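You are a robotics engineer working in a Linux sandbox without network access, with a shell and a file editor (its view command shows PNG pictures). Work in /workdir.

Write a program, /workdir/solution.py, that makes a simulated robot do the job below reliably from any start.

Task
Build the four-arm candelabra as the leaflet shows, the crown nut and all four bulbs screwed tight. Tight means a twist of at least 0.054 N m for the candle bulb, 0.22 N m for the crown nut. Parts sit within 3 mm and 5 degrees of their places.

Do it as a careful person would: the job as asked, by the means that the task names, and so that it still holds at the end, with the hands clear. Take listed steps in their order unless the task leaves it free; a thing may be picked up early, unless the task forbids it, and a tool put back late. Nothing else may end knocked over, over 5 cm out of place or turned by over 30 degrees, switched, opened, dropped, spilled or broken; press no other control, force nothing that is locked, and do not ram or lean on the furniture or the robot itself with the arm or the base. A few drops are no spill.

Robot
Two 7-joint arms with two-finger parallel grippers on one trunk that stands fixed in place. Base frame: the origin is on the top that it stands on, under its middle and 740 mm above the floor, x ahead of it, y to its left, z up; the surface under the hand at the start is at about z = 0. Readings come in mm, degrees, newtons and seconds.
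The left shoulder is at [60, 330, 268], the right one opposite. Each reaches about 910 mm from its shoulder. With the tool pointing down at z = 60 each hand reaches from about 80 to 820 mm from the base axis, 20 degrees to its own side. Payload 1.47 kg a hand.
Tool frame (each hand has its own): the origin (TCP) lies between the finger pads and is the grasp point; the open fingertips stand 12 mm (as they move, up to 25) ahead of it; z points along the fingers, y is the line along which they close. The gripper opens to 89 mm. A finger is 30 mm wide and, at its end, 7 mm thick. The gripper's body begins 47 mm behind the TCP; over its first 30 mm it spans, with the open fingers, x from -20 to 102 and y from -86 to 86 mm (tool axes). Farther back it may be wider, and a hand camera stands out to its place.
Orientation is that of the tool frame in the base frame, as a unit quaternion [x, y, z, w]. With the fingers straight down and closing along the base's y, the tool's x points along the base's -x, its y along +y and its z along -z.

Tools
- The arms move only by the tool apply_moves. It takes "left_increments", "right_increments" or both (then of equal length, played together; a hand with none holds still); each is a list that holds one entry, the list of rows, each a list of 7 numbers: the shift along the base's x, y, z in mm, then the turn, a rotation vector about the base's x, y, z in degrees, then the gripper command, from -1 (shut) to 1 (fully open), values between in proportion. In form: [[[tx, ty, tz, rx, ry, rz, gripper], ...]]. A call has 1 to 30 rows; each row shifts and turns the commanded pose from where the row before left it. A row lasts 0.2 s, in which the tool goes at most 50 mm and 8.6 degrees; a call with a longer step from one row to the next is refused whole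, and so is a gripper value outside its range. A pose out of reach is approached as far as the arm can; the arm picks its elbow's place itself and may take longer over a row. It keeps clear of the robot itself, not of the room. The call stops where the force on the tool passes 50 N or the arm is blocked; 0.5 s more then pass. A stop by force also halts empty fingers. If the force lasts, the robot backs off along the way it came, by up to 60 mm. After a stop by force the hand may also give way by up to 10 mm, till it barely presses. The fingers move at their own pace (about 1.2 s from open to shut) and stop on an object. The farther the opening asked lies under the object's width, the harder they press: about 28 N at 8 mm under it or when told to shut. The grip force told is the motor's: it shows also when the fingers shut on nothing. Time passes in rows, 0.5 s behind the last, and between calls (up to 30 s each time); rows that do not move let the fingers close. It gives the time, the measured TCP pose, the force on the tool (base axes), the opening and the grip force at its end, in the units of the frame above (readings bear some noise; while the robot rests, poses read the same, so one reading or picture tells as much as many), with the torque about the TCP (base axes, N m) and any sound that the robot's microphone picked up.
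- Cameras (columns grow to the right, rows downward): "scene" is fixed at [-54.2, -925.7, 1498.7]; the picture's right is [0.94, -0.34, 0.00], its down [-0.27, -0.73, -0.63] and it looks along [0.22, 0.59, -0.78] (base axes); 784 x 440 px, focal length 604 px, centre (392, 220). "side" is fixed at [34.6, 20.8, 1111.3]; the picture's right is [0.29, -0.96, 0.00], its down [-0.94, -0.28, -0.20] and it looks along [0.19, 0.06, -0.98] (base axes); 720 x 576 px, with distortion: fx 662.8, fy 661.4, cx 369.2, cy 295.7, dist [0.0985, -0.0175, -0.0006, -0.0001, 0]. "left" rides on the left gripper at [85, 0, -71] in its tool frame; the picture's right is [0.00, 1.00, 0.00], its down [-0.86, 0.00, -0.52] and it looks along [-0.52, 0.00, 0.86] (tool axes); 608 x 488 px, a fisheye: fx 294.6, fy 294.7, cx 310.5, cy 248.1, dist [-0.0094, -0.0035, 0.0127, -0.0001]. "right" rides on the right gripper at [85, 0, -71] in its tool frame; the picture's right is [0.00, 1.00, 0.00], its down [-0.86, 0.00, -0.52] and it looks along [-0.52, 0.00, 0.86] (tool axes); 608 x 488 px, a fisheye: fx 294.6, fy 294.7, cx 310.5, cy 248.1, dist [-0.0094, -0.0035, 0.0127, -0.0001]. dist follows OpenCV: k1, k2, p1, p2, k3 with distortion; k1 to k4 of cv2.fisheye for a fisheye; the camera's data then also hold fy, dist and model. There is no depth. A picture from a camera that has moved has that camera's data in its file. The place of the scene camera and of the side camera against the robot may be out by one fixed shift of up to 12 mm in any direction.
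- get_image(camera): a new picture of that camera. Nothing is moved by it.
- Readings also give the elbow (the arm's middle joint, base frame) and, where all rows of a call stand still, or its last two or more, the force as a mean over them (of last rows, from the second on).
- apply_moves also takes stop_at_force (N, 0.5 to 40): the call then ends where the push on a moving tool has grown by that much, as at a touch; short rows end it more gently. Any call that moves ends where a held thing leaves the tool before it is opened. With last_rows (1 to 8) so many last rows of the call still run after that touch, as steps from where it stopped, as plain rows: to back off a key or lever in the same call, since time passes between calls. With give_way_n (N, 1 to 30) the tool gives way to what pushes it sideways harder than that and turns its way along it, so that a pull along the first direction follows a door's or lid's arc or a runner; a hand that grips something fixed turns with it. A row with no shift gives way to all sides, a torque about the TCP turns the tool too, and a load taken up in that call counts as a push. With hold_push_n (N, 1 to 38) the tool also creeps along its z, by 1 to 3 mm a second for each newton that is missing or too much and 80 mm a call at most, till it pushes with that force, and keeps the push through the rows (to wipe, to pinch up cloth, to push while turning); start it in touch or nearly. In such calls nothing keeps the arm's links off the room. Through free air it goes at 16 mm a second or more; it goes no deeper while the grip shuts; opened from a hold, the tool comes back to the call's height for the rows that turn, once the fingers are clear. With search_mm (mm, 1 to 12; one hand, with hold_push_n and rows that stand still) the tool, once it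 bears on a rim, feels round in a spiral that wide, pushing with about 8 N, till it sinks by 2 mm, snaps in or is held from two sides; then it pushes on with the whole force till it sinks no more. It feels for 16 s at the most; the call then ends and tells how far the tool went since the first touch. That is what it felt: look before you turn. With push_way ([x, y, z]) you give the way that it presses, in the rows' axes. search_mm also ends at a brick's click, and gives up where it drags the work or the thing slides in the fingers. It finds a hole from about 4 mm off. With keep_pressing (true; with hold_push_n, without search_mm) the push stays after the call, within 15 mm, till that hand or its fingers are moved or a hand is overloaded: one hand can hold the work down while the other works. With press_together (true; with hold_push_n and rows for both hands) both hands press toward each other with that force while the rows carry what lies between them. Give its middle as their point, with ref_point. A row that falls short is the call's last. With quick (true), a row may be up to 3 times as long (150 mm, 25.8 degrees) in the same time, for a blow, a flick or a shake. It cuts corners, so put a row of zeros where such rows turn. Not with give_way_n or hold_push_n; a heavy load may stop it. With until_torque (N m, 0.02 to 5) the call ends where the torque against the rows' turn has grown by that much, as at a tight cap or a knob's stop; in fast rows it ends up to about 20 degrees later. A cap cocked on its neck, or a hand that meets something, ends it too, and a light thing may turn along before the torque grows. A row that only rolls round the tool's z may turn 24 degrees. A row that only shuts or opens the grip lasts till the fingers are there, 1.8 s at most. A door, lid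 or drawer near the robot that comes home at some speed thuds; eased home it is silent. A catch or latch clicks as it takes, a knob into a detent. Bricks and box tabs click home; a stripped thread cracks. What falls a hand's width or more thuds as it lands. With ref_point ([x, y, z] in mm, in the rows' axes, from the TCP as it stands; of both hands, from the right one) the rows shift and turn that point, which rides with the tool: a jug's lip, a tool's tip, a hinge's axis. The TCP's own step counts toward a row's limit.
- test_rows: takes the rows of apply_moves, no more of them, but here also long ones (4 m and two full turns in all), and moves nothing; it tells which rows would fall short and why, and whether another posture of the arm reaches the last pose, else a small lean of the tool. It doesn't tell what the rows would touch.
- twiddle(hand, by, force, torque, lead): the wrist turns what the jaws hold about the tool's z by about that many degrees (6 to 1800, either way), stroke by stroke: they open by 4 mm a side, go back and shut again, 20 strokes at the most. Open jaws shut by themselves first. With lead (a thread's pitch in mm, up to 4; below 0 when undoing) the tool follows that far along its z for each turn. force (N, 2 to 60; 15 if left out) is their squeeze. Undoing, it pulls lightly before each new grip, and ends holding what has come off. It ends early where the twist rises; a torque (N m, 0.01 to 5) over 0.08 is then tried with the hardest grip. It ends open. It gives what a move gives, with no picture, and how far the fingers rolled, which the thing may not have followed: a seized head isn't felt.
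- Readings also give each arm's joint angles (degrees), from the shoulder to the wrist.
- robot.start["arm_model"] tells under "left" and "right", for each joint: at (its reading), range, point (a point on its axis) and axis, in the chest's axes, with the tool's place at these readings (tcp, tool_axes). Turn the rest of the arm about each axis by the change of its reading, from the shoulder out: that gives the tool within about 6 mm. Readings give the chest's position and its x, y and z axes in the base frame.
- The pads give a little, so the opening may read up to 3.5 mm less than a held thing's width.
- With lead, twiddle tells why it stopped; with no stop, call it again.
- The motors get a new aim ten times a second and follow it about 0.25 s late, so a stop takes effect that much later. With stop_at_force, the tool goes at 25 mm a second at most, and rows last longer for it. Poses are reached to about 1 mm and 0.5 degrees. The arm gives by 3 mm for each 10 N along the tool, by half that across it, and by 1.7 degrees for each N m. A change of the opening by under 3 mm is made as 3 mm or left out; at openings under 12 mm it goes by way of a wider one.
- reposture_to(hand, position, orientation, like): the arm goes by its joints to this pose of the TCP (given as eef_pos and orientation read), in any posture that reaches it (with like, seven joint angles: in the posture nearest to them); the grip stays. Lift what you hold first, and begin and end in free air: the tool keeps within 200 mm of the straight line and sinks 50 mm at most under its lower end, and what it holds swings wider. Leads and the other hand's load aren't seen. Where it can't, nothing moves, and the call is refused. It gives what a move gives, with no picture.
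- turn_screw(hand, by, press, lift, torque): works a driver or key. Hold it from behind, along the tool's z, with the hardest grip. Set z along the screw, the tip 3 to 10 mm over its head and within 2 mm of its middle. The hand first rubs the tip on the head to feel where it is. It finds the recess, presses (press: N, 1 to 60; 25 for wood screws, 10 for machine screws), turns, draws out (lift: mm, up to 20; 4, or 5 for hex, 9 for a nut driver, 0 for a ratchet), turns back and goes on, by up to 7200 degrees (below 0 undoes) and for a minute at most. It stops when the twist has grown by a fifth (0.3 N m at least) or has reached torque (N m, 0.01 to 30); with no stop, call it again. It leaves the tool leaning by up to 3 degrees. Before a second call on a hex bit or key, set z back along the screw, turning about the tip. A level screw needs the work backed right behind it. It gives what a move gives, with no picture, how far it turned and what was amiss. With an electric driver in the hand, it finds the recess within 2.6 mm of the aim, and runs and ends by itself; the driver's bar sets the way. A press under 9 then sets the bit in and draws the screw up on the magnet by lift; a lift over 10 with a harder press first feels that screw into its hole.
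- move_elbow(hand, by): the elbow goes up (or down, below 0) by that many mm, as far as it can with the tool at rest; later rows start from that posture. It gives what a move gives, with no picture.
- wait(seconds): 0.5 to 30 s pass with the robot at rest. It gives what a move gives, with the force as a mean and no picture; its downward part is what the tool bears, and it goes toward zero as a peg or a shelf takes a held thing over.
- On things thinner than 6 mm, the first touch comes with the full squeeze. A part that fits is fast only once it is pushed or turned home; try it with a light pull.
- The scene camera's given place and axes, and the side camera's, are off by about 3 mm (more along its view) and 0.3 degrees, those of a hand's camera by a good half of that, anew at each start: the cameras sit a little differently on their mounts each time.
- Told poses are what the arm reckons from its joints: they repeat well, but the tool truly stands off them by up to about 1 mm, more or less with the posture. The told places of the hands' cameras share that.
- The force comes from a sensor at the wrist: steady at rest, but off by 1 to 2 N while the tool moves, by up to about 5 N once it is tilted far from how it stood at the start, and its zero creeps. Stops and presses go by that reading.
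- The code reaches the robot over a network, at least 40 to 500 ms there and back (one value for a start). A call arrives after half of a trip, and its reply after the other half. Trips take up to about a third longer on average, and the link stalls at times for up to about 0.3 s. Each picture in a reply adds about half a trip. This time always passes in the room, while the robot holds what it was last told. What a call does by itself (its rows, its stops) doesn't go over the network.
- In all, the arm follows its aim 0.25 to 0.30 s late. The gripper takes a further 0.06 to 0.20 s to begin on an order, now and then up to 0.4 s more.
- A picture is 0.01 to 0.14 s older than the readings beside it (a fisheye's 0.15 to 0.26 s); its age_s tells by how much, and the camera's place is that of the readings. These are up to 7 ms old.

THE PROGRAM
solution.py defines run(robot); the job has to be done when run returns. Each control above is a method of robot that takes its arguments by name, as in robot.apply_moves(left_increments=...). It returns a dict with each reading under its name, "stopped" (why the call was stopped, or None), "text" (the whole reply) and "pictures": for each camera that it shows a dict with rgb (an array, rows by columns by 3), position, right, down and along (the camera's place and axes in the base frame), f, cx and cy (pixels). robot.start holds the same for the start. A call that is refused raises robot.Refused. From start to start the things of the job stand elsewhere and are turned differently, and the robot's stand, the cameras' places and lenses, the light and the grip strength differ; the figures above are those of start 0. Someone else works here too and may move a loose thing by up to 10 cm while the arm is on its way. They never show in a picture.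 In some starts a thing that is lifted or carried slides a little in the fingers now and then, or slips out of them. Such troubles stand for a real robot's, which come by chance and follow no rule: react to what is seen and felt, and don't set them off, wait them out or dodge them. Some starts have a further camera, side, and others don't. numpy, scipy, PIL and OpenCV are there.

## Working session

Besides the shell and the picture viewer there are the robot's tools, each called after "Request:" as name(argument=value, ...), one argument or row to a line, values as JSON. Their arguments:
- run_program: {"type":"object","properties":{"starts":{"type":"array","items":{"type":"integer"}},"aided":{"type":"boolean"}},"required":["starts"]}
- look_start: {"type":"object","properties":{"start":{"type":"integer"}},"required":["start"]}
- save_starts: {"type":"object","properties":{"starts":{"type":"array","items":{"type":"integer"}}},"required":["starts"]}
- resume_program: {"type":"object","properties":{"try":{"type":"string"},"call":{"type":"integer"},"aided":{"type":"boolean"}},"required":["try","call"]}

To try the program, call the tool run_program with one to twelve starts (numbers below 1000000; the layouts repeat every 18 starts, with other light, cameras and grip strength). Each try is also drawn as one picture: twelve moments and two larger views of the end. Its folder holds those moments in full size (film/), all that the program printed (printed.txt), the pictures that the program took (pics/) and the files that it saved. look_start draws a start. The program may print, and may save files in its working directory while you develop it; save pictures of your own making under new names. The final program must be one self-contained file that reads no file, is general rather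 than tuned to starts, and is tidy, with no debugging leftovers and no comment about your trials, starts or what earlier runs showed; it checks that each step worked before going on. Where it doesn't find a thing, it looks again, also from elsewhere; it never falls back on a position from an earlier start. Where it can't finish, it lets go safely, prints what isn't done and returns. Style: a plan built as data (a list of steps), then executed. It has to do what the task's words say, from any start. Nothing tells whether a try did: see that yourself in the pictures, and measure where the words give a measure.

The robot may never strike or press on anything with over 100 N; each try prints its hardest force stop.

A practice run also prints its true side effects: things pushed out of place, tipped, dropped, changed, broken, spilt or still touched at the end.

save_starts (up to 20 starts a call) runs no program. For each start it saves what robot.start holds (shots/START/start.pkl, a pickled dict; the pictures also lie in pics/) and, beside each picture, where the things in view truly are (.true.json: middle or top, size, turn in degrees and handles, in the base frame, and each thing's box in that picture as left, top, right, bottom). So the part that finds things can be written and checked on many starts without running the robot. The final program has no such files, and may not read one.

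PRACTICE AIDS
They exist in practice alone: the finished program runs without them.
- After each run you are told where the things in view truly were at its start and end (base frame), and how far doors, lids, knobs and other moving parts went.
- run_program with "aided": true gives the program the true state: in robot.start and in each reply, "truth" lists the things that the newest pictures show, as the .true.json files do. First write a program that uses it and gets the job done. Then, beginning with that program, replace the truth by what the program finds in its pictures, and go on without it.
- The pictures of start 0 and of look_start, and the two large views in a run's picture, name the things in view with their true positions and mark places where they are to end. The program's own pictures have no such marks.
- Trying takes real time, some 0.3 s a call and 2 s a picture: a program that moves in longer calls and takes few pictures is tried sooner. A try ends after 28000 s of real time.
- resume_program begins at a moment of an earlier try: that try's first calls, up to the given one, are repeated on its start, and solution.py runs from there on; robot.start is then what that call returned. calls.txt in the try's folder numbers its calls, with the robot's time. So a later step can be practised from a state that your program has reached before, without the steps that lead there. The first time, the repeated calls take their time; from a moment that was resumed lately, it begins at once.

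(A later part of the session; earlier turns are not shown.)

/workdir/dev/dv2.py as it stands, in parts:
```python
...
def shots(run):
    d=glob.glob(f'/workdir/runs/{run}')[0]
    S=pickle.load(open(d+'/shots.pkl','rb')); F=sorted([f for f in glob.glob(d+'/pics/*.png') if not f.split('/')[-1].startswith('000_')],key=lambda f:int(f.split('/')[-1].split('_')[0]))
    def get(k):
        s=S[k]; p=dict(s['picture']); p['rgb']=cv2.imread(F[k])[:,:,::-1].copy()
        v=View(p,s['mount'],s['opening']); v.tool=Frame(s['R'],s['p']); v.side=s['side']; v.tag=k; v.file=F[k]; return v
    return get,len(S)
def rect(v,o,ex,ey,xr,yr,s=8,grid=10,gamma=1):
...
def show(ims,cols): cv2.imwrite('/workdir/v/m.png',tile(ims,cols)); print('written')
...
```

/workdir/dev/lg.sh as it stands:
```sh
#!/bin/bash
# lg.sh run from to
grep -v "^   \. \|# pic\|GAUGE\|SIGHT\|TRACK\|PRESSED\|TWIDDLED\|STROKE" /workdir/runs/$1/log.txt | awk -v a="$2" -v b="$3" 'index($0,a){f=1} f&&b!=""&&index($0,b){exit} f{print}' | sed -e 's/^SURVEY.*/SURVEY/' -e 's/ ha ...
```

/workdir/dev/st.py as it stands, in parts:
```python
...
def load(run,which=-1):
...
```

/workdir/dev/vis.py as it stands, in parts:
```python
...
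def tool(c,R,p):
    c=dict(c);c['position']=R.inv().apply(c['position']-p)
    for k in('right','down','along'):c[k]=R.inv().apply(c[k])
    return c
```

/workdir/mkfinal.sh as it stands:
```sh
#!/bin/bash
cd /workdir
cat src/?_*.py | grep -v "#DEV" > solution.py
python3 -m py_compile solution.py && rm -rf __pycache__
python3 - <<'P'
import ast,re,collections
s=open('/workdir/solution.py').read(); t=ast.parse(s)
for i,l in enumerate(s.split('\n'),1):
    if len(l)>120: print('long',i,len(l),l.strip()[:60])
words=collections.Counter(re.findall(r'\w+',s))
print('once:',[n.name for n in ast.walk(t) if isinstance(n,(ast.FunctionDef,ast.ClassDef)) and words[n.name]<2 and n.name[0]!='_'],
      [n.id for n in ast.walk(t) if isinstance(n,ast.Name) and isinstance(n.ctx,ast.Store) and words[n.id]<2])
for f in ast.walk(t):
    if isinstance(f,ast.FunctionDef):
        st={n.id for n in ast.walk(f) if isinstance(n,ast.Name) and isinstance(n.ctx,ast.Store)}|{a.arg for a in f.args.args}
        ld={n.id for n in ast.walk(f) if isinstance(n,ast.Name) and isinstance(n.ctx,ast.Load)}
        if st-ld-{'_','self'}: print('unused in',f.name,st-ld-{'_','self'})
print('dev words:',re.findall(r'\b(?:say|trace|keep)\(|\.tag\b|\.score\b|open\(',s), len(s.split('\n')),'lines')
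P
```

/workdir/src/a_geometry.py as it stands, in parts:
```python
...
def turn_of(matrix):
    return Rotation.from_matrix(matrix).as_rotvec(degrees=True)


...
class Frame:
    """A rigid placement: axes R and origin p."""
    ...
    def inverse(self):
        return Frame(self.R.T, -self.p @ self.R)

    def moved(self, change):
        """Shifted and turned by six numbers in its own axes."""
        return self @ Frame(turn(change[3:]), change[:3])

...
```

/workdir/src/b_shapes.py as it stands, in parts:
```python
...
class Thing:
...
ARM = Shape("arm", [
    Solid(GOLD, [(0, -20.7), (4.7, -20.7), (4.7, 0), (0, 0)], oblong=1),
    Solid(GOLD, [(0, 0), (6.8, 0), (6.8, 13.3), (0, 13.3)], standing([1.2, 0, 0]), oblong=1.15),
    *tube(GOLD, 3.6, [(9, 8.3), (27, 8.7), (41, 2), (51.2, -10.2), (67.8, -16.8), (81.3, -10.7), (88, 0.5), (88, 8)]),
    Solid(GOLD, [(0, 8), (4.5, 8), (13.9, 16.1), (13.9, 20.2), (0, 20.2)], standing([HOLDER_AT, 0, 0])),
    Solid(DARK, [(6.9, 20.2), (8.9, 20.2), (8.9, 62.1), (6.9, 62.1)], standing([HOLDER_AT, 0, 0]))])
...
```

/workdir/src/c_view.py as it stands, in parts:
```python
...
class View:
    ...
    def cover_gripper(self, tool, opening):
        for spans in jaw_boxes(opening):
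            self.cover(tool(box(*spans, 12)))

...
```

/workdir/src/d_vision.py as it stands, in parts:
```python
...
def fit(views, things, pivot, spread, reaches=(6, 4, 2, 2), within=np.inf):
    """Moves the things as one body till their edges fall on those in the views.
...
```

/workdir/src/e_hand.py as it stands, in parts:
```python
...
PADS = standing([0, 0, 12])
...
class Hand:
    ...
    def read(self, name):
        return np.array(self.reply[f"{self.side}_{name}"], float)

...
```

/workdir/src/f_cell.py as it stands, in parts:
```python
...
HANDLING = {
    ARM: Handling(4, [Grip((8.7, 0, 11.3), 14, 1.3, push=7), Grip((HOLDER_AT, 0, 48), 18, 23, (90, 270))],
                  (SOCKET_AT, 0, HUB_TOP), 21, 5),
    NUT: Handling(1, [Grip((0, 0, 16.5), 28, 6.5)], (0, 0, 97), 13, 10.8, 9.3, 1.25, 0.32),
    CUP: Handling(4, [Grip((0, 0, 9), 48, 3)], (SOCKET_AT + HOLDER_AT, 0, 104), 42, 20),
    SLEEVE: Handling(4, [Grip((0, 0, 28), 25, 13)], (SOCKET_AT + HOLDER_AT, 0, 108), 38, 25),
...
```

Request:
run_program(
  starts=[458931,805165,221037,801571,939289,951365,156280,337321,97178,677433,911036,169558],
)

```text
start 458931: the program ran to its end; ended at 1974 s after 1120 calls; force stops 0; side effects: none; picture: runs/044_start458931/film.png
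truly, at the start (base frame, mm): candelabra stand middle [297.0, 37.0, 55.0], turned -38.0 degrees; candelabra arm middle [358.0, 375.0, 54.0], turned -179.0 degrees; enamel drip cup middle [112.0, 423.0, 7.0], turned -65.0 degrees; candle sleeve middle [261.0, -160.0, 19.0], turned -68.0 degrees; candelabra arm middle [359.0, 315.0, 54.0], turned -179.0 degrees; enamel drip cup middle [209.0, 393.0, 7.0], turned -119.0 degrees; candle sleeve middle [235.0, -245.0, 19.0], turned -112.0 degrees; candelabra arm middle [361.0, 255.0, 54.0], turned -179.0 degrees; enamel drip cup middle [98.0, 177.0, 7.0], turned -94.0 degrees; candle sleeve middle [171.0, -285.0, 19.0], turned -92.0 degrees; candelabra arm middle [362.0, 195.0, 54.0], turned -179.0 degrees; enamel drip cup middle [239.0, 196.0, 7.0], turned -71.0 degrees; candle sleeve middle [255.0, -362.0, 19.0], turned -72.0 degrees; candle bulb middle [415.0, -141.0, 51.0], turned 67.0 degrees; candle bulb middle [392.0, -196.0, 51.0], turned 67.0 degrees; candle bulb middle [369.0, -252.0, 51.0], turned 67.0 degrees
truly, at the end (base frame, mm): candelabra stand middle [297.0, 37.0, 55.0], turned -38.0 degrees; candelabra arm middle [351.0, -4.0, 104.0], turned -38.0 degrees; enamel drip cup middle [231.0, -49.0, 111.0], turned -73.0 degrees; candle sleeve middle [364.0, 123.0, 127.0], turned 45.0 degrees; candelabra arm middle [242.0, 79.0, 104.0], turned 142.0 degrees; enamel drip cup middle [210.0, 105.0, 111.0], turned 173.0 degrees; candle sleeve middle [230.0, -50.0, 127.0], turned -68.0 degrees; candelabra arm middle [339.0, 92.0, 104.0], turned 52.0 degrees; enamel drip cup middle [364.0, 123.0, 111.0], turned 142.0 degrees; candle sleeve middle [210.0, 104.0, 127.0], turned -70.0 degrees; candelabra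 arm middle [255.0, -17.0, 104.0], turned -128.0 degrees; enamel drip cup middle [383.0, -29.0, 111.0], turned 83.0 degrees; candle sleeve middle [384.0, -29.0, 127.0], turned -154.0 degrees; candle bulb middle [363.0, 123.0, 173.0], turned -2.0 degrees; candle bulb middle [383.0, -29.0, 172.0], turned -165.0 degrees; candle bulb middle [230.0, -49.0, 172.0], turned -16.0 degrees
set on drip cup 2: the drip cup slipped out of the fingers
set on sleeve 3: the fingers did not close on the part
The candelabra is built.

start 805165: the program ran to its end; ended at 1725 s after 846 calls; force stops 0; side effects: none; picture: runs/044_start805165/film.png
truly, at the start (base frame, mm): candelabra stand middle [325.0, 3.0, 55.0], turned -52.0 degrees; candelabra arm middle [394.0, 360.0, 54.0], turned 178.0 degrees; enamel drip cup middle [368.0, 451.0, 7.0], turned -122.0 degrees; candle sleeve middle [453.0, -134.0, 19.0], turned -101.0 degrees; candelabra arm middle [392.0, 300.0, 54.0], turned 178.0 degrees; enamel drip cup middle [254.0, 374.0, 7.0], turned -82.0 degrees; candle sleeve middle [324.0, -170.0, 19.0], turned -79.0 degrees; candelabra arm middle [390.0, 240.0, 54.0], turned 178.0 degrees; enamel drip cup middle [151.0, 195.0, 7.0], turned -107.0 degrees; candle sleeve middle [211.0, -283.0, 19.0], turned -75.0 degrees; candelabra arm middle [387.0, 180.0, 54.0], turned 178.0 degrees; enamel drip cup middle [162.0, 87.0, 7.0], turned -68.0 degrees; candle sleeve middle [346.0, -313.0, 19.0], turned -65.0 degrees; candle bulb middle [417.0, -207.0, 51.0], turned 103.0 degrees; candle bulb middle [431.0, -265.0, 51.0], turned 103.0 degrees; candle bulb middle [445.0, -324.0, 51.0], turned 103.0 degrees
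truly, at the end (base frame, mm): candelabra stand middle [325.0, 3.0, 55.0], turned -52.0 degrees; candelabra arm middle [367.0, -51.0, 104.0], turned -52.0 degrees; enamel drip cup middle [257.0, 88.0, 111.0], turned -39.0 degrees; candle sleeve middle [239.0, -65.0, 127.0], turned -169.0 degrees; candelabra arm middle [282.0, 57.0, 104.0], turned 129.0 degrees; enamel drip cup middle [239.0, -65.0, 111.0], turned 122.0 degrees; candle sleeve middle [392.0, -83.0, 127.0], turned -71.0 degrees; candelabra arm middle [379.0, 45.0, 104.0], turned 38.0 degrees; enamel drip cup middle [392.0, -84.0, 111.0], turned 141.0 degrees; candle sleeve middle [257.0, 89.0, 127.0], turned -67.0 degrees; candelabra arm middle [271.0, -39.0, 104.0], turned -142.0 degrees; enamel drip cup middle [411.0, 70.0, 111.0], turned -70.0 degrees; candle sleeve middle [410.0, 71.0, 127.0], turned -13.0 degrees; candle bulb middle [392.0, -83.0, 173.0], turned -9.0 degrees; candle bulb middle [239.0, -64.0, 172.0], turned -173.0 degrees; candle bulb middle [257.0, 88.0, 172.0], turned -158.0 degrees
The candelabra is built.

start 221037: the program ran to its end; ended at 2651 s after 1732 calls; force stops 0; side effects: none; picture: runs/044_start221037/film.png
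truly, at the start (base frame, mm): candelabra stand middle [363.0, 103.0, 55.0], turned -60.0 degrees; candelabra arm middle [398.0, 431.0, 54.0], turned 172.0 degrees; enamel drip cup middle [173.0, 453.0, 7.0], turned -121.0 degrees; candle sleeve middle [264.0, -113.0, 19.0], turned -64.0 degrees; candelabra arm middle [389.0, 372.0, 54.0], turned 172.0 degrees; enamel drip cup middle [248.0, 443.0, 7.0], turned -89.0 degrees; candle sleeve middle [337.0, -134.0, 19.0], turned -103.0 degrees; candelabra arm middle [381.0, 312.0, 54.0], turned 172.0 degrees; enamel drip cup middle [202.0, 345.0, 7.0], turned -107.0 degrees; candle sleeve middle [226.0, -255.0, 19.0], turned -123.0 degrees; candelabra arm middle [372.0, 253.0, 54.0], turned 172.0 degrees; enamel drip cup middle [128.0, 165.0, 7.0], turned -116.0 degrees; candle sleeve middle [304.0, -301.0, 19.0], turned -103.0 degrees; candle bulb middle [457.0, -60.0, 51.0], turned 78.0 degrees; candle bulb middle [445.0, -118.0, 51.0], turned 78.0 degrees; candle bulb middle [432.0, -177.0, 51.0], turned 78.0 degrees
truly, at the end (base frame, mm): candelabra stand middle [363.0, 103.0, 55.0], turned -60.0 degrees; candelabra arm middle [398.0, 43.0, 104.0], turned -60.0 degrees; enamel drip cup middle [270.0, 47.0, 111.0], turned -103.0 degrees; candle sleeve middle [270.0, 47.0, 127.0], turned -62.0 degrees; candelabra arm middle [329.0, 162.0, 104.0], turned 120.0 degrees; enamel drip cup middle [458.0, 157.0, 111.0], turned 110.0 degrees; candle sleeve middle [418.0, 8.0, 127.0], turned -88.0 degrees; candelabra arm middle [423.0, 137.0, 104.0], turned 30.0 degrees; enamel drip cup middle [418.0, 8.0, 111.0], turned -86.0 degrees; candle sleeve middle [309.0, 197.0, 127.0], turned -166.0 degrees; candelabra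 arm middle [304.0, 68.0, 104.0], turned -149.0 degrees; enamel drip cup middle [308.0, 196.0, 111.0], turned -115.0 degrees; candle sleeve middle [457.0, 157.0, 127.0], turned 47.0 degrees; candle bulb middle [269.0, 47.0, 172.0], turned -13.0 degrees; candle bulb middle [418.0, 8.0, 173.0], turned -26.0 degrees; candle bulb middle [458.0, 157.0, 172.0], turned -56.0 degrees
set in arm 2: the arm was not made out between the fingers
set in arm 2: the arm was not made out between the fingers
set in arm 2: the arm was not made out between the fingers
set in arm 2: the arm has moved between the fingers
set on drip cup 4: the drip cup slipped out of the fingers
set on drip cup 4: the drip cup had to be laid down for a better hold
set on sleeve 2: the sleeve is not where it was
The candelabra is built.

start 801571: the program ran to its end; ended at 2008 s after 1031 calls; force stops 0; side effects: none; picture: runs/044_start801571/film.png
truly, at the start (base frame, mm): candelabra stand middle [255.0, 23.0, 55.0], turned -34.0 degrees; candelabra arm middle [326.0, 395.0, 54.0], turned -179.0 degrees; enamel drip cup middle [199.0, 462.0, 7.0], turned -94.0 degrees; candle sleeve middle [179.0, -146.0, 19.0], turned -63.0 degrees; candelabra arm middle [327.0, 335.0, 54.0], turned -179.0 degrees; enamel drip cup middle [175.0, 383.0, 7.0], turned -121.0 degrees; candle sleeve middle [265.0, -173.0, 19.0], turned -80.0 degrees; candelabra arm middle [328.0, 275.0, 54.0], turned -179.0 degrees; enamel drip cup middle [113.0, 209.0, 7.0], turned -78.0 degrees; candle sleeve middle [291.0, -275.0, 19.0], turned -110.0 degrees; candelabra arm middle [328.0, 215.0, 54.0], turned -179.0 degrees; enamel drip cup middle [188.0, 193.0, 7.0], turned -82.0 degrees; candle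 sleeve middle [192.0, -340.0, 19.0], turned -86.0 degrees; candle bulb middle [387.0, -151.0, 51.0], turned 95.0 degrees; candle bulb middle [393.0, -211.0, 51.0], turned 95.0 degrees; candle bulb middle [398.0, -271.0, 51.0], turned 95.0 degrees
truly, at the end (base frame, mm): candelabra stand middle [255.0, 23.0, 55.0], turned -34.0 degrees; candelabra arm middle [216.0, -34.0, 104.0], turned -124.0 degrees; enamel drip cup middle [165.0, 85.0, 111.0], turned 146.0 degrees; candle sleeve middle [194.0, -67.0, 127.0], turned 113.0 degrees; candelabra arm middle [198.0, 62.0, 104.0], turned 146.0 degrees; enamel drip cup middle [193.0, -67.0, 111.0], turned 174.0 degrees; candle sleeve middle [317.0, 113.0, 127.0], turned -144.0 degrees; candelabra arm middle [312.0, -15.0, 104.0], turned -34.0 degrees; enamel drip cup middle [317.0, 113.0, 111.0], turned -143.0 degrees; candle sleeve middle [345.0, -38.0, 127.0], turned -99.0 degrees; candelabra arm middle [294.0, 80.0, 104.0], turned 55.0 degrees; enamel drip cup middle [346.0, -38.0, 111.0], turned -71.0 degrees; candle sleeve middle [165.0, 85.0, 127.0], turned -62.0 degrees; candle bulb middle [317.0, 113.0, 173.0], turned 16.0 degrees; candle bulb middle [193.0, -67.0, 172.0], turned 17.0 degrees; candle bulb middle [345.0, -38.0, 172.0], turned -30.0 degrees
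set on drip cup 3: the drip cup is not where it was
The candelabra is built.

start 939289: the program ran to its end; ended at 1799 s after 895 calls; force stops 0; side effects: none; picture: runs/044_start939289/film.png
truly, at the start (base frame, mm): candelabra stand middle [255.0, 23.0, 55.0], turned -34.0 degrees; candelabra arm middle [326.0, 395.0, 54.0], turned -179.0 degrees; enamel drip cup middle [199.0, 462.0, 7.0], turned -94.0 degrees; candle sleeve middle [179.0, -146.0, 19.0], turned -63.0 degrees; candelabra arm middle [327.0, 335.0, 54.0], turned -179.0 degrees; enamel drip cup middle [175.0, 384.0, 7.0], turned -121.0 degrees; candle sleeve middle [265.0, -173.0, 19.0], turned -80.0 degrees; candelabra arm middle [327.0, 275.0, 54.0], turned -179.0 degrees; enamel drip cup middle [113.0, 209.0, 7.0], turned -78.0 degrees; candle sleeve middle [291.0, -275.0, 19.0], turned -110.0 degrees; candelabra arm middle [328.0, 215.0, 54.0], turned -179.0 degrees; enamel drip cup middle [188.0, 193.0, 7.0], turned -82.0 degrees; candle sleeve middle [193.0, -340.0, 19.0], turned -86.0 degrees; candle bulb middle [387.0, -151.0, 51.0], turned 95.0 degrees; candle bulb middle [393.0, -211.0, 51.0], turned 95.0 degrees; candle bulb middle [398.0, -271.0, 51.0], turned 95.0 degrees
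truly, at the end (base frame, mm): candelabra stand middle [255.0, 23.0, 55.0], turned -34.0 degrees; candelabra arm middle [312.0, -16.0, 104.0], turned -35.0 degrees; enamel drip cup middle [164.0, 84.0, 111.0], turned 171.0 degrees; candle sleeve middle [317.0, 113.0, 127.0], turned 38.0 degrees; candelabra arm middle [198.0, 62.0, 104.0], turned 146.0 degrees; enamel drip cup middle [194.0, -67.0, 111.0], turned 174.0 degrees; candle sleeve middle [345.0, -39.0, 127.0], turned 51.0 degrees; candelabra arm middle [294.0, 80.0, 104.0], turned 56.0 degrees; enamel drip cup middle [317.0, 113.0, 111.0], turned -128.0 degrees; candle sleeve middle [194.0, -67.0, 127.0], turned -98.0 degrees; candelabra arm middle [216.0, -34.0, 104.0], turned -125.0 degrees; enamel drip cup middle [345.0, -39.0, 111.0], turned -87.0 degrees; candle sleeve middle [164.0, 85.0, 127.0], turned -61.0 degrees; candle bulb middle [317.0, 113.0, 173.0], turned 16.0 degrees; candle bulb middle [193.0, -67.0, 172.0], turned -104.0 degrees; candle bulb middle [345.0, -39.0, 173.0], turned -29.0 degrees
The candelabra is built.

start 951365: the program ran to its end; ended at 2292 s after 1104 calls; force stops 0; side effects: none; picture: runs/044_start951365/film.png
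truly, at the start (base frame, mm): candelabra stand middle [358.0, 116.0, 55.0], turned -23.0 degrees; candelabra arm middle [418.0, 529.0, 54.0], turned 170.0 degrees; enamel drip cup middle [126.0, 446.0, 7.0], turned -109.0 degrees; candle sleeve middle [233.0, -62.0, 19.0], turned -60.0 degrees; candelabra arm middle [407.0, 470.0, 54.0], turned 170.0 degrees; enamel drip cup middle [232.0, 441.0, 7.0], turned -106.0 degrees; candle sleeve middle [362.0, -88.0, 19.0], turned -117.0 degrees; candelabra arm middle [396.0, 411.0, 54.0], turned 170.0 degrees; enamel drip cup middle [152.0, 227.0, 7.0], turned -58.0 degrees; candle sleeve middle [311.0, -195.0, 19.0], turned -112.0 degrees; candelabra arm middle [385.0, 352.0, 54.0], turned 170.0 degrees; enamel drip cup middle [265.0, 297.0, 7.0], turned -66.0 degrees; candle sleeve middle [294.0, -251.0, 19.0], turned -69.0 degrees; candle bulb middle [452.0, -105.0, 51.0], turned 92.0 degrees; candle bulb middle [454.0, -165.0, 51.0], turned 92.0 degrees; candle bulb middle [456.0, -225.0, 51.0], turned 92.0 degrees
truly, at the end (base frame, mm): candelabra stand middle [358.0, 116.0, 55.0], turned -22.0 degrees; candelabra arm middle [421.0, 90.0, 104.0], turned -22.0 degrees; enamel drip cup middle [317.0, 15.0, 111.0], turned -81.0 degrees; candle sleeve middle [256.0, 159.0, 127.0], turned 157.0 degrees; candelabra arm middle [294.0, 143.0, 104.0], turned 157.0 degrees; enamel drip cup middle [398.0, 218.0, 111.0], turned -21.0 degrees; candle sleeve middle [458.0, 75.0, 127.0], turned -80.0 degrees; candelabra arm middle [332.0, 53.0, 104.0], turned -112.0 degrees; enamel drip cup middle [257.0, 158.0, 111.0], turned 24.0 degrees; candle sleeve middle [398.0, 218.0, 127.0], turned -13.0 degrees; candelabra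 arm middle [383.0, 180.0, 104.0], turned 68.0 degrees; enamel drip cup middle [458.0, 76.0, 111.0], turned -132.0 degrees; candle sleeve middle [317.0, 16.0, 127.0], turned 108.0 degrees; candle bulb middle [316.0, 15.0, 172.0], turned 25.0 degrees; candle bulb middle [398.0, 218.0, 172.0], turned -94.0 degrees; candle bulb middle [257.0, 158.0, 173.0], turned 51.0 degrees
set in arm 2: the arm slipped out of the fingers
set in arm 2: the arm has moved between the fingers
The candelabra is built.

start 156280: the program ran to its end; ended at 2366 s after 1033 calls; force stops 0; side effects: none; picture: runs/044_start156280/film.png
truly, at the start (base frame, mm): candelabra stand middle [259.0, 12.0, 55.0], turned -21.0 degrees; candelabra arm middle [355.0, 397.0, 54.0], turned 172.0 degrees; enamel drip cup middle [114.0, 485.0, 7.0], turned -118.0 degrees; candle sleeve middle [220.0, -131.0, 19.0], turned -121.0 degrees; candelabra arm middle [347.0, 337.0, 54.0], turned 172.0 degrees; enamel drip cup middle [161.0, 361.0, 7.0], turned -85.0 degrees; candle sleeve middle [269.0, -150.0, 19.0], turned -90.0 degrees; candelabra arm middle [339.0, 278.0, 54.0], turned 172.0 degrees; enamel drip cup middle [129.0, 221.0, 7.0], turned -92.0 degrees; candle sleeve middle [151.0, -230.0, 19.0], turned -58.0 degrees; candelabra arm middle [330.0, 218.0, 54.0], turned 172.0 degrees; enamel drip cup middle [210.0, 199.0, 7.0], turned -83.0 degrees; candle sleeve middle [320.0, -300.0, 19.0], turned -115.0 degrees; candle bulb middle [410.0, -124.0, 51.0], turned 94.0 degrees; candle bulb middle [414.0, -184.0, 51.0], turned 94.0 degrees; candle bulb middle [418.0, -244.0, 51.0], turned 94.0 degrees
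truly, at the end (base frame, mm): candelabra stand middle [259.0, 12.0, 55.0], turned -20.0 degrees; candelabra arm middle [323.0, -12.0, 104.0], turned -20.0 degrees; enamel drip cup middle [157.0, 50.0, 111.0], turned 158.0 degrees; candle sleeve middle [221.0, -91.0, 127.0], turned 84.0 degrees; candelabra arm middle [194.0, 36.0, 104.0], turned 159.0 degrees; enamel drip cup middle [220.0, -91.0, 111.0], turned -135.0 degrees; candle sleeve middle [361.0, -26.0, 127.0], turned -79.0 degrees; candelabra arm middle [235.0, -53.0, 104.0], turned -111.0 degrees; enamel drip cup middle [297.0, 113.0, 111.0], turned 23.0 degrees; candle sleeve middle [297.0, 114.0, 127.0], turned -153.0 degrees; candelabra arm middle [283.0, 76.0, 104.0], turned 69.0 degrees; enamel drip cup middle [361.0, -26.0, 111.0], turned -72.0 degrees; candle sleeve middle [157.0, 50.0, 127.0], turned 74.0 degrees; candle bulb middle [220.0, -91.0, 172.0], turned -17.0 degrees; candle bulb middle [361.0, -26.0, 172.0], turned -47.0 degrees; candle bulb middle [157.0, 50.0, 172.0], turned 43.0 degrees
set on drip cup 2: the fingers did not close on the part
The candelabra is built.

start 337321: the program ran to its end; ended at 1707 s after 867 calls; force stops 0; side effects: none; picture: runs/044_start337321/film.png
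truly, at the start (base frame, mm): candelabra stand middle [334.0, -14.0, 55.0], turned -31.0 degrees; candelabra arm middle [417.0, 390.0, 54.0], turned 163.0 degrees; enamel drip cup middle [150.0, 274.0, 7.0], turned -103.0 degrees; candle sleeve middle [281.0, -159.0, 19.0], turned -70.0 degrees; candelabra arm middle [399.0, 333.0, 54.0], turned 163.0 degrees; enamel drip cup middle [248.0, 369.0, 7.0], turned -80.0 degrees; candle sleeve middle [200.0, -222.0, 19.0], turned -103.0 degrees; candelabra arm middle [382.0, 275.0, 54.0], turned 163.0 degrees; enamel drip cup middle [164.0, 140.0, 7.0], turned -113.0 degrees; candle sleeve middle [242.0, -283.0, 19.0], turned -82.0 degrees; candelabra arm middle [365.0, 218.0, 54.0], turned 163.0 degrees; enamel drip cup middle [239.0, 184.0, 7.0], turned -84.0 degrees; candle sleeve middle [344.0, -341.0, 19.0], turned -72.0 degrees; candle bulb middle [441.0, -206.0, 51.0], turned 80.0 degrees; candle bulb middle [431.0, -265.0, 51.0], turned 80.0 degrees; candle bulb middle [420.0, -325.0, 51.0], turned 80.0 degrees
truly, at the end (base frame, mm): candelabra stand middle [334.0, -14.0, 55.0], turned -31.0 degrees; candelabra arm middle [392.0, -50.0, 104.0], turned -32.0 degrees; enamel drip cup middle [278.0, -108.0, 111.0], turned -135.0 degrees; candle sleeve middle [240.0, 43.0, 127.0], turned -41.0 degrees; candelabra arm middle [369.0, 45.0, 104.0], turned 59.0 degrees; enamel drip cup middle [241.0, 42.0, 111.0], turned 69.0 degrees; candle sleeve middle [277.0, -108.0, 127.0], turned -90.0 degrees; candelabra arm middle [298.0, -73.0, 104.0], turned -121.0 degrees; enamel drip cup middle [390.0, 79.0, 111.0], turned -160.0 degrees; candle sleeve middle [427.0, -71.0, 127.0], turned -68.0 degrees; candelabra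 arm middle [275.0, 21.0, 104.0], turned 149.0 degrees; enamel drip cup middle [427.0, -71.0, 111.0], turned 94.0 degrees; candle sleeve middle [390.0, 79.0, 127.0], turned 75.0 degrees; candle bulb middle [277.0, -108.0, 173.0], turned 18.0 degrees; candle bulb middle [390.0, 79.0, 172.0], turned -57.0 degrees; candle bulb middle [427.0, -71.0, 172.0], turned 3.0 degrees
The candelabra is built.

start 97178: the program ran to its end; ended at 1836 s after 1047 calls; force stops 0; side effects: none; picture: runs/044_start97178/film.png
truly, at the start (base frame, mm): candelabra stand middle [379.0, 181.0, 55.0], turned -115.0 degrees; candelabra arm middle [712.0, 446.0, 54.0], turned 132.0 degrees; enamel drip cup middle [502.0, 594.0, 7.0], turned -170.0 degrees; candle sleeve middle [242.0, 96.0, 19.0], turned -169.0 degrees; candelabra arm middle [667.0, 406.0, 54.0], turned 132.0 degrees; enamel drip cup middle [440.0, 478.0, 7.0], turned -139.0 degrees; candle sleeve middle [187.0, 11.0, 19.0], turned -135.0 degrees; candelabra arm middle [623.0, 366.0, 54.0], turned 132.0 degrees; enamel drip cup middle [376.0, 439.0, 7.0], turned -150.0 degrees; candle sleeve middle [103.0, 53.0, 19.0], turned -127.0 degrees; candelabra arm middle [578.0, 326.0, 54.0], turned 132.0 degrees; enamel drip cup middle [428.0, 336.0, 7.0], turned -153.0 degrees; candle sleeve middle [78.0, -83.0, 19.0], turned -125.0 degrees; candle bulb middle [311.0, 8.0, 51.0], turned 61.0 degrees; candle bulb middle [282.0, -44.0, 51.0], turned 61.0 degrees; candle bulb middle [253.0, -97.0, 51.0], turned 61.0 degrees
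truly, at the end (base frame, mm): candelabra stand middle [378.0, 181.0, 55.0], turned -115.0 degrees; candelabra arm middle [441.0, 152.0, 104.0], turned -25.0 degrees; enamel drip cup middle [333.0, 82.0, 111.0], turned 135.0 degrees; candle sleeve middle [333.0, 82.0, 127.0], turned -102.0 degrees; candelabra arm middle [350.0, 119.0, 104.0], turned -115.0 degrees; enamel drip cup middle [280.0, 228.0, 111.0], turned 46.0 degrees; candle sleeve middle [280.0, 228.0, 127.0], turned -146.0 degrees; candelabra arm middle [408.0, 243.0, 104.0], turned 65.0 degrees; enamel drip cup middle [425.0, 280.0, 111.0], turned -113.0 degrees; candle sleeve middle [478.0, 136.0, 127.0], turned 65.0 degrees; candelabra arm middle [316.0, 211.0, 104.0], turned 154.0 degrees; enamel drip cup middle [478.0, 136.0, 111.0], turned 46.0 degrees; candle sleeve middle [425.0, 280.0, 127.0], turned 172.0 degrees; candle bulb middle [332.0, 82.0, 172.0], turned -23.0 degrees; candle bulb middle [478.0, 136.0, 172.0], turned 140.0 degrees; candle bulb middle [425.0, 280.0, 173.0], turned 51.0 degrees
set in arm 4: the arm has moved between the fingers
set on sleeve 4: the sleeve is not where it was
The candelabra is built.

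start 677433: the program ran to its end; ended at 1814 s after 876 calls; force stops 0; side effects: none; picture: runs/044_start677433/film.png
truly, at the start (base frame, mm): candelabra stand middle [297.0, 37.0, 55.0], turned -38.0 degrees; candelabra arm middle [358.0, 375.0, 54.0], turned -179.0 degrees; enamel drip cup middle [112.0, 423.0, 7.0], turned -65.0 degrees; candle sleeve middle [261.0, -160.0, 19.0], turned -68.0 degrees; candelabra arm middle [359.0, 315.0, 54.0], turned -179.0 degrees; enamel drip cup middle [209.0, 393.0, 7.0], turned -119.0 degrees; candle sleeve middle [235.0, -245.0, 19.0], turned -112.0 degrees; candelabra arm middle [361.0, 255.0, 54.0], turned -179.0 degrees; enamel drip cup middle [98.0, 177.0, 7.0], turned -94.0 degrees; candle sleeve middle [171.0, -285.0, 19.0], turned -92.0 degrees; candelabra arm middle [362.0, 195.0, 54.0], turned -179.0 degrees; enamel drip cup middle [239.0, 196.0, 7.0], turned -71.0 degrees; candle sleeve middle [255.0, -362.0, 19.0], turned -72.0 degrees; candle bulb middle [415.0, -141.0, 51.0], turned 67.0 degrees; candle bulb middle [392.0, -196.0, 51.0], turned 67.0 degrees; candle bulb middle [369.0, -252.0, 51.0], turned 67.0 degrees
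truly, at the end (base frame, mm): candelabra stand middle [297.0, 37.0, 55.0], turned -38.0 degrees; candelabra arm middle [243.0, 79.0, 104.0], turned 142.0 degrees; enamel drip cup middle [230.0, -49.0, 111.0], turned -73.0 degrees; candle sleeve middle [229.0, -48.0, 127.0], turned 136.0 degrees; candelabra arm middle [351.0, -5.0, 104.0], turned -38.0 degrees; enamel drip cup middle [211.0, 103.0, 111.0], turned 173.0 degrees; candle sleeve middle [365.0, 123.0, 127.0], turned 135.0 degrees; candelabra arm middle [339.0, 91.0, 104.0], turned 52.0 degrees; enamel drip cup middle [364.0, 123.0, 111.0], turned -147.0 degrees; candle sleeve middle [211.0, 103.0, 127.0], turned -70.0 degrees; candelabra arm middle [254.0, -17.0, 104.0], turned -128.0 degrees; enamel drip cup middle [383.0, -31.0, 111.0], turned -173.0 degrees; candle sleeve middle [383.0, -31.0, 127.0], turned 115.0 degrees; candle bulb middle [364.0, 123.0, 172.0], turned -16.0 degrees; candle bulb middle [383.0, -30.0, 173.0], turned -31.0 degrees; candle bulb middle [210.0, 103.0, 172.0], turned 13.0 degrees
The candelabra is built.

start 911036: the program ran to its end; ended at 1883 s after 1003 calls; force stops 0; side effects: none; picture: runs/044_start911036/film.png
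truly, at the start (base frame, mm): candelabra stand middle [313.0, 23.0, 55.0], turned -74.0 degrees; candelabra arm middle [405.0, 363.0, 54.0], turned -178.0 degrees; enamel drip cup middle [164.0, 290.0, 7.0], turned -73.0 degrees; candle sleeve middle [360.0, -142.0, 19.0], turned -84.0 degrees; candelabra arm middle [408.0, 303.0, 54.0], turned -178.0 degrees; enamel drip cup middle [127.0, 205.0, 7.0], turned -118.0 degrees; candle sleeve middle [322.0, -260.0, 19.0], turned -73.0 degrees; candelabra arm middle [410.0, 244.0, 54.0], turned -178.0 degrees; enamel drip cup middle [281.0, 253.0, 7.0], turned -81.0 degrees; candle sleeve middle [343.0, -189.0, 19.0], turned -97.0 degrees; candelabra arm middle [413.0, 184.0, 54.0], turned -178.0 degrees; enamel drip cup middle [234.0, 182.0, 7.0], turned -86.0 degrees; candle sleeve middle [304.0, -410.0, 19.0], turned -94.0 degrees; candle bulb middle [467.0, -127.0, 51.0], turned 86.0 degrees; candle bulb middle [463.0, -187.0, 51.0], turned 86.0 degrees; candle bulb middle [458.0, -247.0, 51.0], turned 86.0 degrees
truly, at the end (base frame, mm): candelabra stand middle [313.0, 23.0, 55.0], turned -74.0 degrees; candelabra arm middle [333.0, -43.0, 104.0], turned -73.0 degrees; enamel drip cup middle [345.0, -81.0, 111.0], turned 23.0 degrees; candle sleeve middle [418.0, 53.0, 127.0], turned -67.0 degrees; candelabra arm middle [294.0, 89.0, 104.0], turned 106.0 degrees; enamel drip cup middle [209.0, -8.0, 111.0], turned -37.0 degrees; candle sleeve middle [209.0, -8.0, 127.0], turned 123.0 degrees; candelabra arm middle [247.0, 4.0, 104.0], turned -164.0 degrees; enamel drip cup middle [283.0, 128.0, 111.0], turned -13.0 degrees; candle sleeve middle [283.0, 128.0, 127.0], turned 40.0 degrees; candelabra arm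 middle [379.0, 42.0, 104.0], turned 16.0 degrees; enamel drip cup middle [418.0, 53.0, 111.0], turned -30.0 degrees; candle sleeve middle [345.0, -82.0, 127.0], turned -136.0 degrees; candle bulb middle [418.0, 53.0, 173.0], turned 12.0 degrees; candle bulb middle [283.0, 128.0, 173.0], turned 43.0 degrees; candle bulb middle [345.0, -81.0, 172.0], turned 12.0 degrees
set in arm 1: the arm has moved between the fingers
The candelabra is built.

start 169558: the program ran to its end; ended at 2100 s after 1250 calls; force stops 0; side effects: none; picture: runs/044_start169558/film.png
truly, at the start (base frame, mm): candelabra stand middle [290.0, 8.0, 55.0], turned -23.0 degrees; candelabra arm middle [323.0, 453.0, 54.0], turned -170.0 degrees; enamel drip cup middle [116.0, 450.0, 7.0], turned -70.0 degrees; candle sleeve middle [225.0, -174.0, 19.0], turned -85.0 degrees; candelabra arm middle [333.0, 394.0, 54.0], turned -170.0 degrees; enamel drip cup middle [200.0, 380.0, 7.0], turned -89.0 degrees; candle sleeve middle [274.0, -143.0, 19.0], turned -61.0 degrees; candelabra arm middle [343.0, 334.0, 54.0], turned -170.0 degrees; enamel drip cup middle [119.0, 179.0, 7.0], turned -70.0 degrees; candle sleeve middle [225.0, -279.0, 19.0], turned -72.0 degrees; candelabra arm middle [354.0, 275.0, 54.0], turned -170.0 degrees; enamel drip cup middle [197.0, 260.0, 7.0], turned -100.0 degrees; candle sleeve middle [223.0, -230.0, 19.0], turned -87.0 degrees; candle bulb middle [370.0, -185.0, 51.0], turned 85.0 degrees; candle bulb middle [364.0, -245.0, 51.0], turned 85.0 degrees; candle bulb middle [359.0, -305.0, 51.0], turned 85.0 degrees
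truly, at the end (base frame, mm): candelabra stand middle [290.0, 8.0, 55.0], turned -23.0 degrees; candelabra arm middle [226.0, 34.0, 104.0], turned 157.0 degrees; enamel drip cup middle [247.0, -93.0, 111.0], turned -142.0 degrees; candle sleeve middle [189.0, 49.0, 127.0], turned 41.0 degrees; candelabra arm middle [353.0, -19.0, 104.0], turned -23.0 degrees; enamel drip cup middle [190.0, 49.0, 111.0], turned -97.0 degrees; candle sleeve middle [333.0, 108.0, 127.0], turned 3.0 degrees; candelabra arm middle [263.0, -56.0, 104.0], turned -113.0 degrees; enamel drip cup middle [390.0, -35.0, 111.0], turned -169.0 degrees; candle sleeve middle [390.0, -35.0, 127.0], turned 25.0 degrees; candelabra arm middle [317.0, 71.0, 104.0], turned 67.0 degrees; enamel drip cup middle [333.0, 108.0, 111.0], turned -3.0 degrees; candle sleeve middle [248.0, -93.0, 127.0], turned 115.0 degrees; candle bulb middle [247.0, -93.0, 172.0], turned 166.0 degrees; candle bulb middle [332.0, 108.0, 173.0], turned 17.0 degrees; candle bulb middle [390.0, -35.0, 173.0], turned -14.0 degrees
set in arm 1: the arm has moved between the fingers
set in arm 1: the arm has moved between the fingers
set on drip cup 4: the drip cup slipped out of the fingers
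The candelabra is built.
```

```bash
cd /workdir; ./mkfinal.sh; dev/lg.sh 044_start221037 "STEP set in arm 2" "STEP set in arm 3" 150 | grep -v "STAYED arm 0.[0-3]" | head -50; grep "GAUGE.* arm" runs/044_start221037/log.txt | head -20
```

```text
once: ['run'] []
dev words: [] 1803 lines
STEP set in arm 2 0
TAKE arm left [380.8 312.4  54.9] [419.5 306.7  61.7 171.6  -0.    2.2] 
   MEASURE 0.68 [428.4 305.8  36. ] [ -3.2   0.7 171.5]
   MEASURE 0.69 [428.3 306.   36. ] [ -3.2   0.4 171.5]
   SLID 0.22 [-0.  -0.3  1.3] [ 0.2 33.2  0. ]
   ASIDE 31 0.2 [ 2.2 -0.  10.6] [-0.  14.6 -0. ]
FAILED set in arm 2 the arm was not made out between the fingers
SURVEY
STEP set in arm 2 1
   ASIDE 39 0.19 [-6.  -0.  10.3] [-0.  37.3  0. ]
FAILED set in arm 2 the arm was not made out between the fingers
SURVEY
STEP set in arm 2 2
   ASIDE 47 0.17 [-6.5 -0.  10.4] [-0.  35.3 -0. ]
FAILED set in arm 2 the arm was not made out between the fingers
   ASIDE 49 0.18 [ 0.7 -0.  11.5] [-0. 23.  0.]
   TRACES arm [95  0]
   LOCATE arm 0.71 [188.8 597.7  12. ] 90.1 0.49
SURVEY
STEP set in arm 2 3
TAKE arm left [388.4 372.3  55.2] [427.  366.5  61.7 171.3   0.    1.7] 
   MEASURE 0.68 [436.9 365.2  36. ] [ -3.2   0.3 171.5]
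   MEASURE 0.68 [436.9 365.3  36. ] [ -2.9   0.8 171.7]
SET arm 0 [388.  117.8 109.   29.9   0.8   0.2]
   SLID 0.5 [ 0.1  0.1 -0.7] [-0.   5.3 -0. ]
FAILED set in arm 2 the arm has moved between the fingers
SURVEY
STEP set in arm 2 4
   ASIDE 73 0.84 [-0.6 -0.   1.4] [-0.  -0.3  0. ]
   OWN 74 0.68 [-0.4 -0.1  1.1] [ 0.1 -0.4  0.1]
SET arm 1 [350.1 127.3 109.3 120.1   0.3  -5. ]
   TOUCH [0.  0.4 1.3]
   STAYED arm 0.71 0.69 [ 0.6 -0.2 -0.4]
   GAUGE 24 arm 0.66 [-0.6  0.   0. ] [ 0.2 -0.  -0. ]
   GAUGE 25 arm 0.65 [ 0. -0.  0.] [0.1 0.  0. ]
   GAUGE 26 arm 0.65 [-0.2 -0.1  0. ] [ 0.2 -0.   0. ]
   GAUGE 30 arm 0.09 [-0.1 -0.1  0. ] [0.1 0.  0. ]
   GAUGE 65 arm 0.67 [-0.3 -0.2 -0. ] [ 0.1 -0.   0. ]
   GAUGE 66 arm 0.39 [-0.2  0.1  0. ] [-0.1 -0.  -0. ]
   GAUGE 75 arm 0.62 [0.  0.2 0. ] [-0.1 -0.   0. ]
   GAUGE 76 arm 0.66 [ 0. -0. -0.] [ 0.1 -0.   0. ]
   GAUGE 80 arm 0.65 [-0.3 -0.2  0. ] [-0.1  0.  -0. ]
   GAUGE 81 arm 0.67 [-0.1  0.  -0. ] [-0.2 -0.   0. ]
   GAUGE 82 arm 0.61 [-0.3 -0.1  0. ] [0.1 0.  0. ]
   GAUGE 86 arm 0.42 [0.5 0.1 0. ] [ 0.  0. -0.]
   GAUGE 89 arm 0.49 [-1.2 -0.1 -0. ] [0.7 0.  0. ]
   GAUGE 90 arm 0.47 [-0.2  0.   0. ] [ 0.3 -0.  -0. ]
```

```bash
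cd /workdir/dev; cat > e2.py <<'E'
from dv2 import *
g,n=shots(sys.argv[1]); ims=[]
for k in map(int,sys.argv[2:]):
    im=g(k).rgb[:,:,::-1].astype(np.uint8).copy(); cv2.putText(im,str(k),(5,20),0,.7,(0,255,0),2); ims.append(im)
show(ims,min(3,len(ims)))
E
python3 e2.py 044_start221037 29 30 31; sed -n '/^def fit_slid/,/^def /p' ../src/d_vision.py; grep -A12 "TAKE arm left \[380.8" ../runs/044_start221037/log.txt | grep "^   \." | tail -3 | cut -c1-200;  grep -B6 "GAUGE 30 arm" ../runs/044_start221037/log.txt | cut -c1-200
```

```text
written
def fit_slid(view, thing, pads, angles, spread):
    """Fits a part that may have slid along the fingers and swung between their pads: its frame and the share found."""
    fits = []
    for angle, slide in itertools.product(angles, (0, 7)):
        frame = pads.moved([0, 0, slide, 0, angle, 0]) @ pads.inverse() @ thing.frame
        motion, found = fit([view], [Thing(thing.shape, frame)], pads, spread, (10, 6, 4, 2, 2))
        fits.append((motion @ frame, found - (abs(angle) + slide) / 1000))
    return max(fits, key=lambda entry: entry[1])


def probes(shape, rest):
   . 256.6 l apply [416.7 307.8 121.9 171.5  -0.    2.1] F [ 0.6 -0.2  0.3] Mz 0.01 w 34.4 j [ 22 -14 -19 151  -7  41   0]  
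   . 260.5 l apply [419.3 307.6  61.5 171.5  -0.    2.1] F [0.6 0.1 0.5] Mz 0.0 w 34.4 j [ 23  -3 -20 153  -2  28  -4] {'stop_at_force': 6} 
   . 262.0 l apply [419.2 307.6  61.6 171.5  -0.    2.1] F [ 0.2 -0.2  0.6] Mz 0.01 w 14.1 j [ 23  -3 -20 153  -2  28  -4]  
   # pic 29
   MEASURE 0.69 [428.3 306.   36. ] [ -3.2   0.4 171.5]
   . 260.5 l apply [419.3 307.6  61.5 171.5  -0.    2.1] F [0.6 0.1 0.5] Mz 0.0 w 34.4 j [ 23  -3 -20 153  -2  28  -4] {'stop_at_force': 6} 
   . 262.0 l apply [419.2 307.6  61.6 171.5  -0.    2.1] F [ 0.2 -0.2  0.6] Mz 0.01 w 14.1 j [ 23  -3 -20 153  -2  28  -4]  
   . 268.6 l apply [415.4 308.1 198.9 171.5  -0.    2.2] F [ 0.8 -0.4 -0.8] Mz -0.01 w 14.1 j [ 20 -23 -16 144  -7  56   1] {'stop_at_force': 12} 
   # pic 30
   GAUGE 30 arm 0.09 [-0.1 -0.1  0. ] [0.1 0.  0. ]
```

View /workdir/v/m.png

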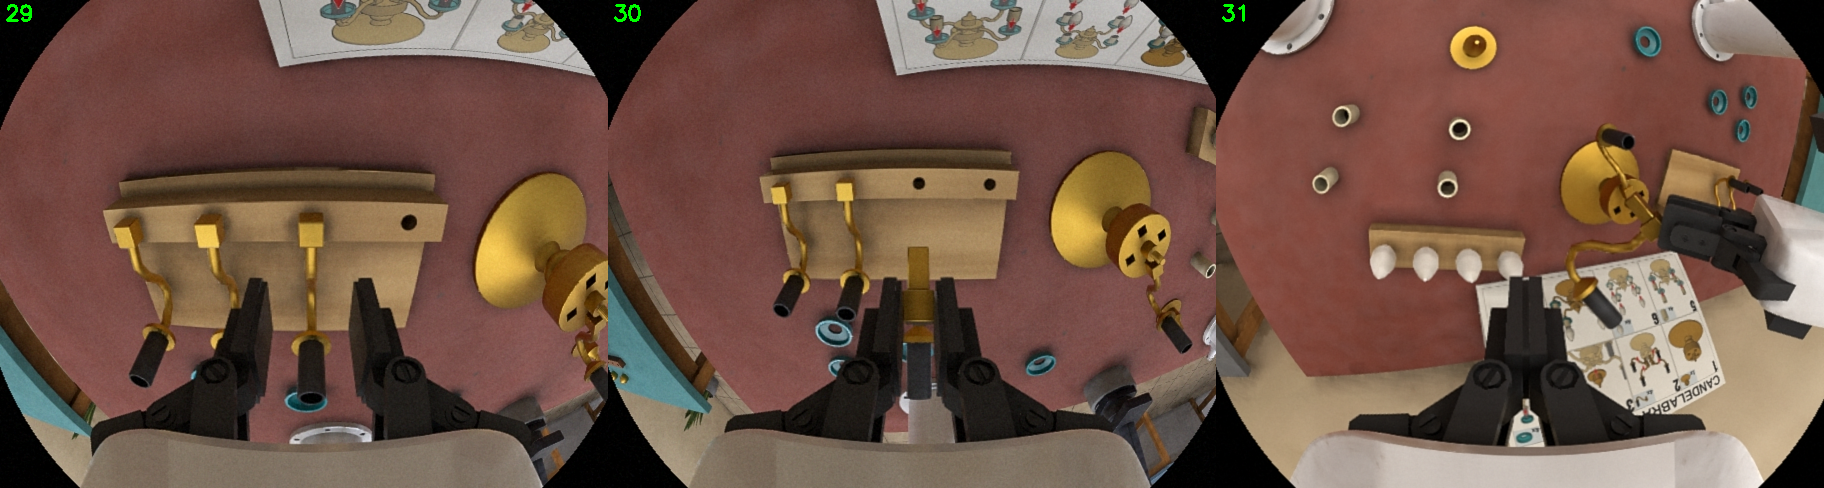

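```bash
cd /workdir/dev; cat > e3.py <<'E'
from dv2 import *
import re
def wide(view,thing,pads,angles,slides,spread):
    fits=[]
    for angle,slide in itertools.product(angles,slides):
        frame=pads.moved([0,0,slide,0,angle,0])@pads.inverse()@thing.frame
        motion,found=fit([view],[Thing(thing.shape,frame)],pads,spread,(10,6,4,2,2))
        fits.append((motion@frame,found-(abs(angle)+slide)/1000,angle,slide))
    return fits
for d in sorted(glob.glob('/workdir/runs/04[0-9]_start*')+glob.glob('/workdir/runs/03[78]_start*')):
    tags=[(int(m[0]),float(m[1])) for m in re.findall(r'ASIDE (\d+) ([-\d.]+)',open(d+'/log.txt').read())]
    if not tags: continue
    g,n=shots(d.split('/')[-1]); S=pickle.load(open(d+'/shots.pkl','rb'))
    for tag,old in tags:
        if old>0.7: print(old,end=' '); continue
        aside,own=g(tag),g(tag+1); name,R,p=S[tag+1]['held']; shape=[s for s in HANDLING if s.name==name][0]
        aside.cover_gripper(own.tool,S[tag+1]['opening']); thing=Thing(shape,own.tool@Frame(R,p)); pads=own.tool@PADS
        t=time.time(); F=wide(aside,thing,pads,range(-96,97,12),(0,7,14),[6,0,6,0,10,0]); F.sort(key=lambda e:-e[1])
        print('\n',d[-16:],tag,name,old,round(time.time()-t,1),end=' ')
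        for f,s,a,sl in F[:2]:
            c=pads.inverse()@f@thing.frame.inverse()@pads; print('|',round(s,2),a,sl,c.p.round(),turn_of(c.R)[1].round(),end=' ')
E
python3 e3.py
```

```text
0.86 0.8 0.77 
 ns/037_start9011 75 arm 0.7 1.6 | 0.7 0 0 [ 2.  0. -0.] -2.0 | 0.34 12 7 [-4.  0.  8.] 15.0 
 ns/037_start9012 71 arm 0.68 1.6 | 0.68 0 7 [1. 0. 0.] 0.0 | 0.66 0 0 [ 1.  0. -0.] 0.0 0.86 0.81 0.89 0.85 0.83 0.89 0.88 0.9 0.89 0.86 0.83 0.83 0.87 0.8 0.83 0.81 
 /044_start221037 31 arm 0.2 1.4 | 0.2 12 7 [ 2. -0. 11.] 15.0 | 0.18 12 14 [ 2.  0. 14.] 13.0 
 /044_start221037 39 arm 0.19 1.5 | 0.2 12 14 [ 3. -0. 15.] 16.0 | 0.19 36 7 [-6. -0. 10.] 37.0 
 /044_start221037 47 arm 0.17 1.6 | 0.18 24 14 [-2.  0. 14.] 25.0 | 0.17 12 14 [ 3.  0. 16.] 16.0 
 /044_start221037 49 arm 0.18 1.5 | 0.18 24 7 [ 1.  0. 11.] 23.0 | 0.18 12 14 [ 2. -0. 15.] 18.0 0.84 
 /044_start221037 87 arm 0.64 1.6 | 0.64 0 0 [-1.  0.  1.] -1.0 | 0.62 0 7 [-1.  0.  2.] -2.0 0.88 0.89 0.83 
```

```bash
cd /workdir/dev; cat > e4.py <<'E'
from dv2 import *
d='044_start221037'; g,n=shots(d); S=pickle.load(open('/workdir/runs/'+d+'/shots.pkl','rb')); ims=[]
for tag in (31,39):
    aside,own=g(tag),g(tag+1); T=own.tool
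    im=rect(aside,T.p,T.R[:,0],-T.R[:,2],(-120,80),(-150,30),s=4,grid=20)
    name,R,p=S[tag+1]['held']
    for q in Frame(R,p)(ARM.skin): cv2.circle(im,(int((q[0]+120)*4),int((30+q[2])*4)),1,(255,0,0),-1)
    ims.append(im)
show(ims,2)
E
python3 e4.py
```

```text
written
```

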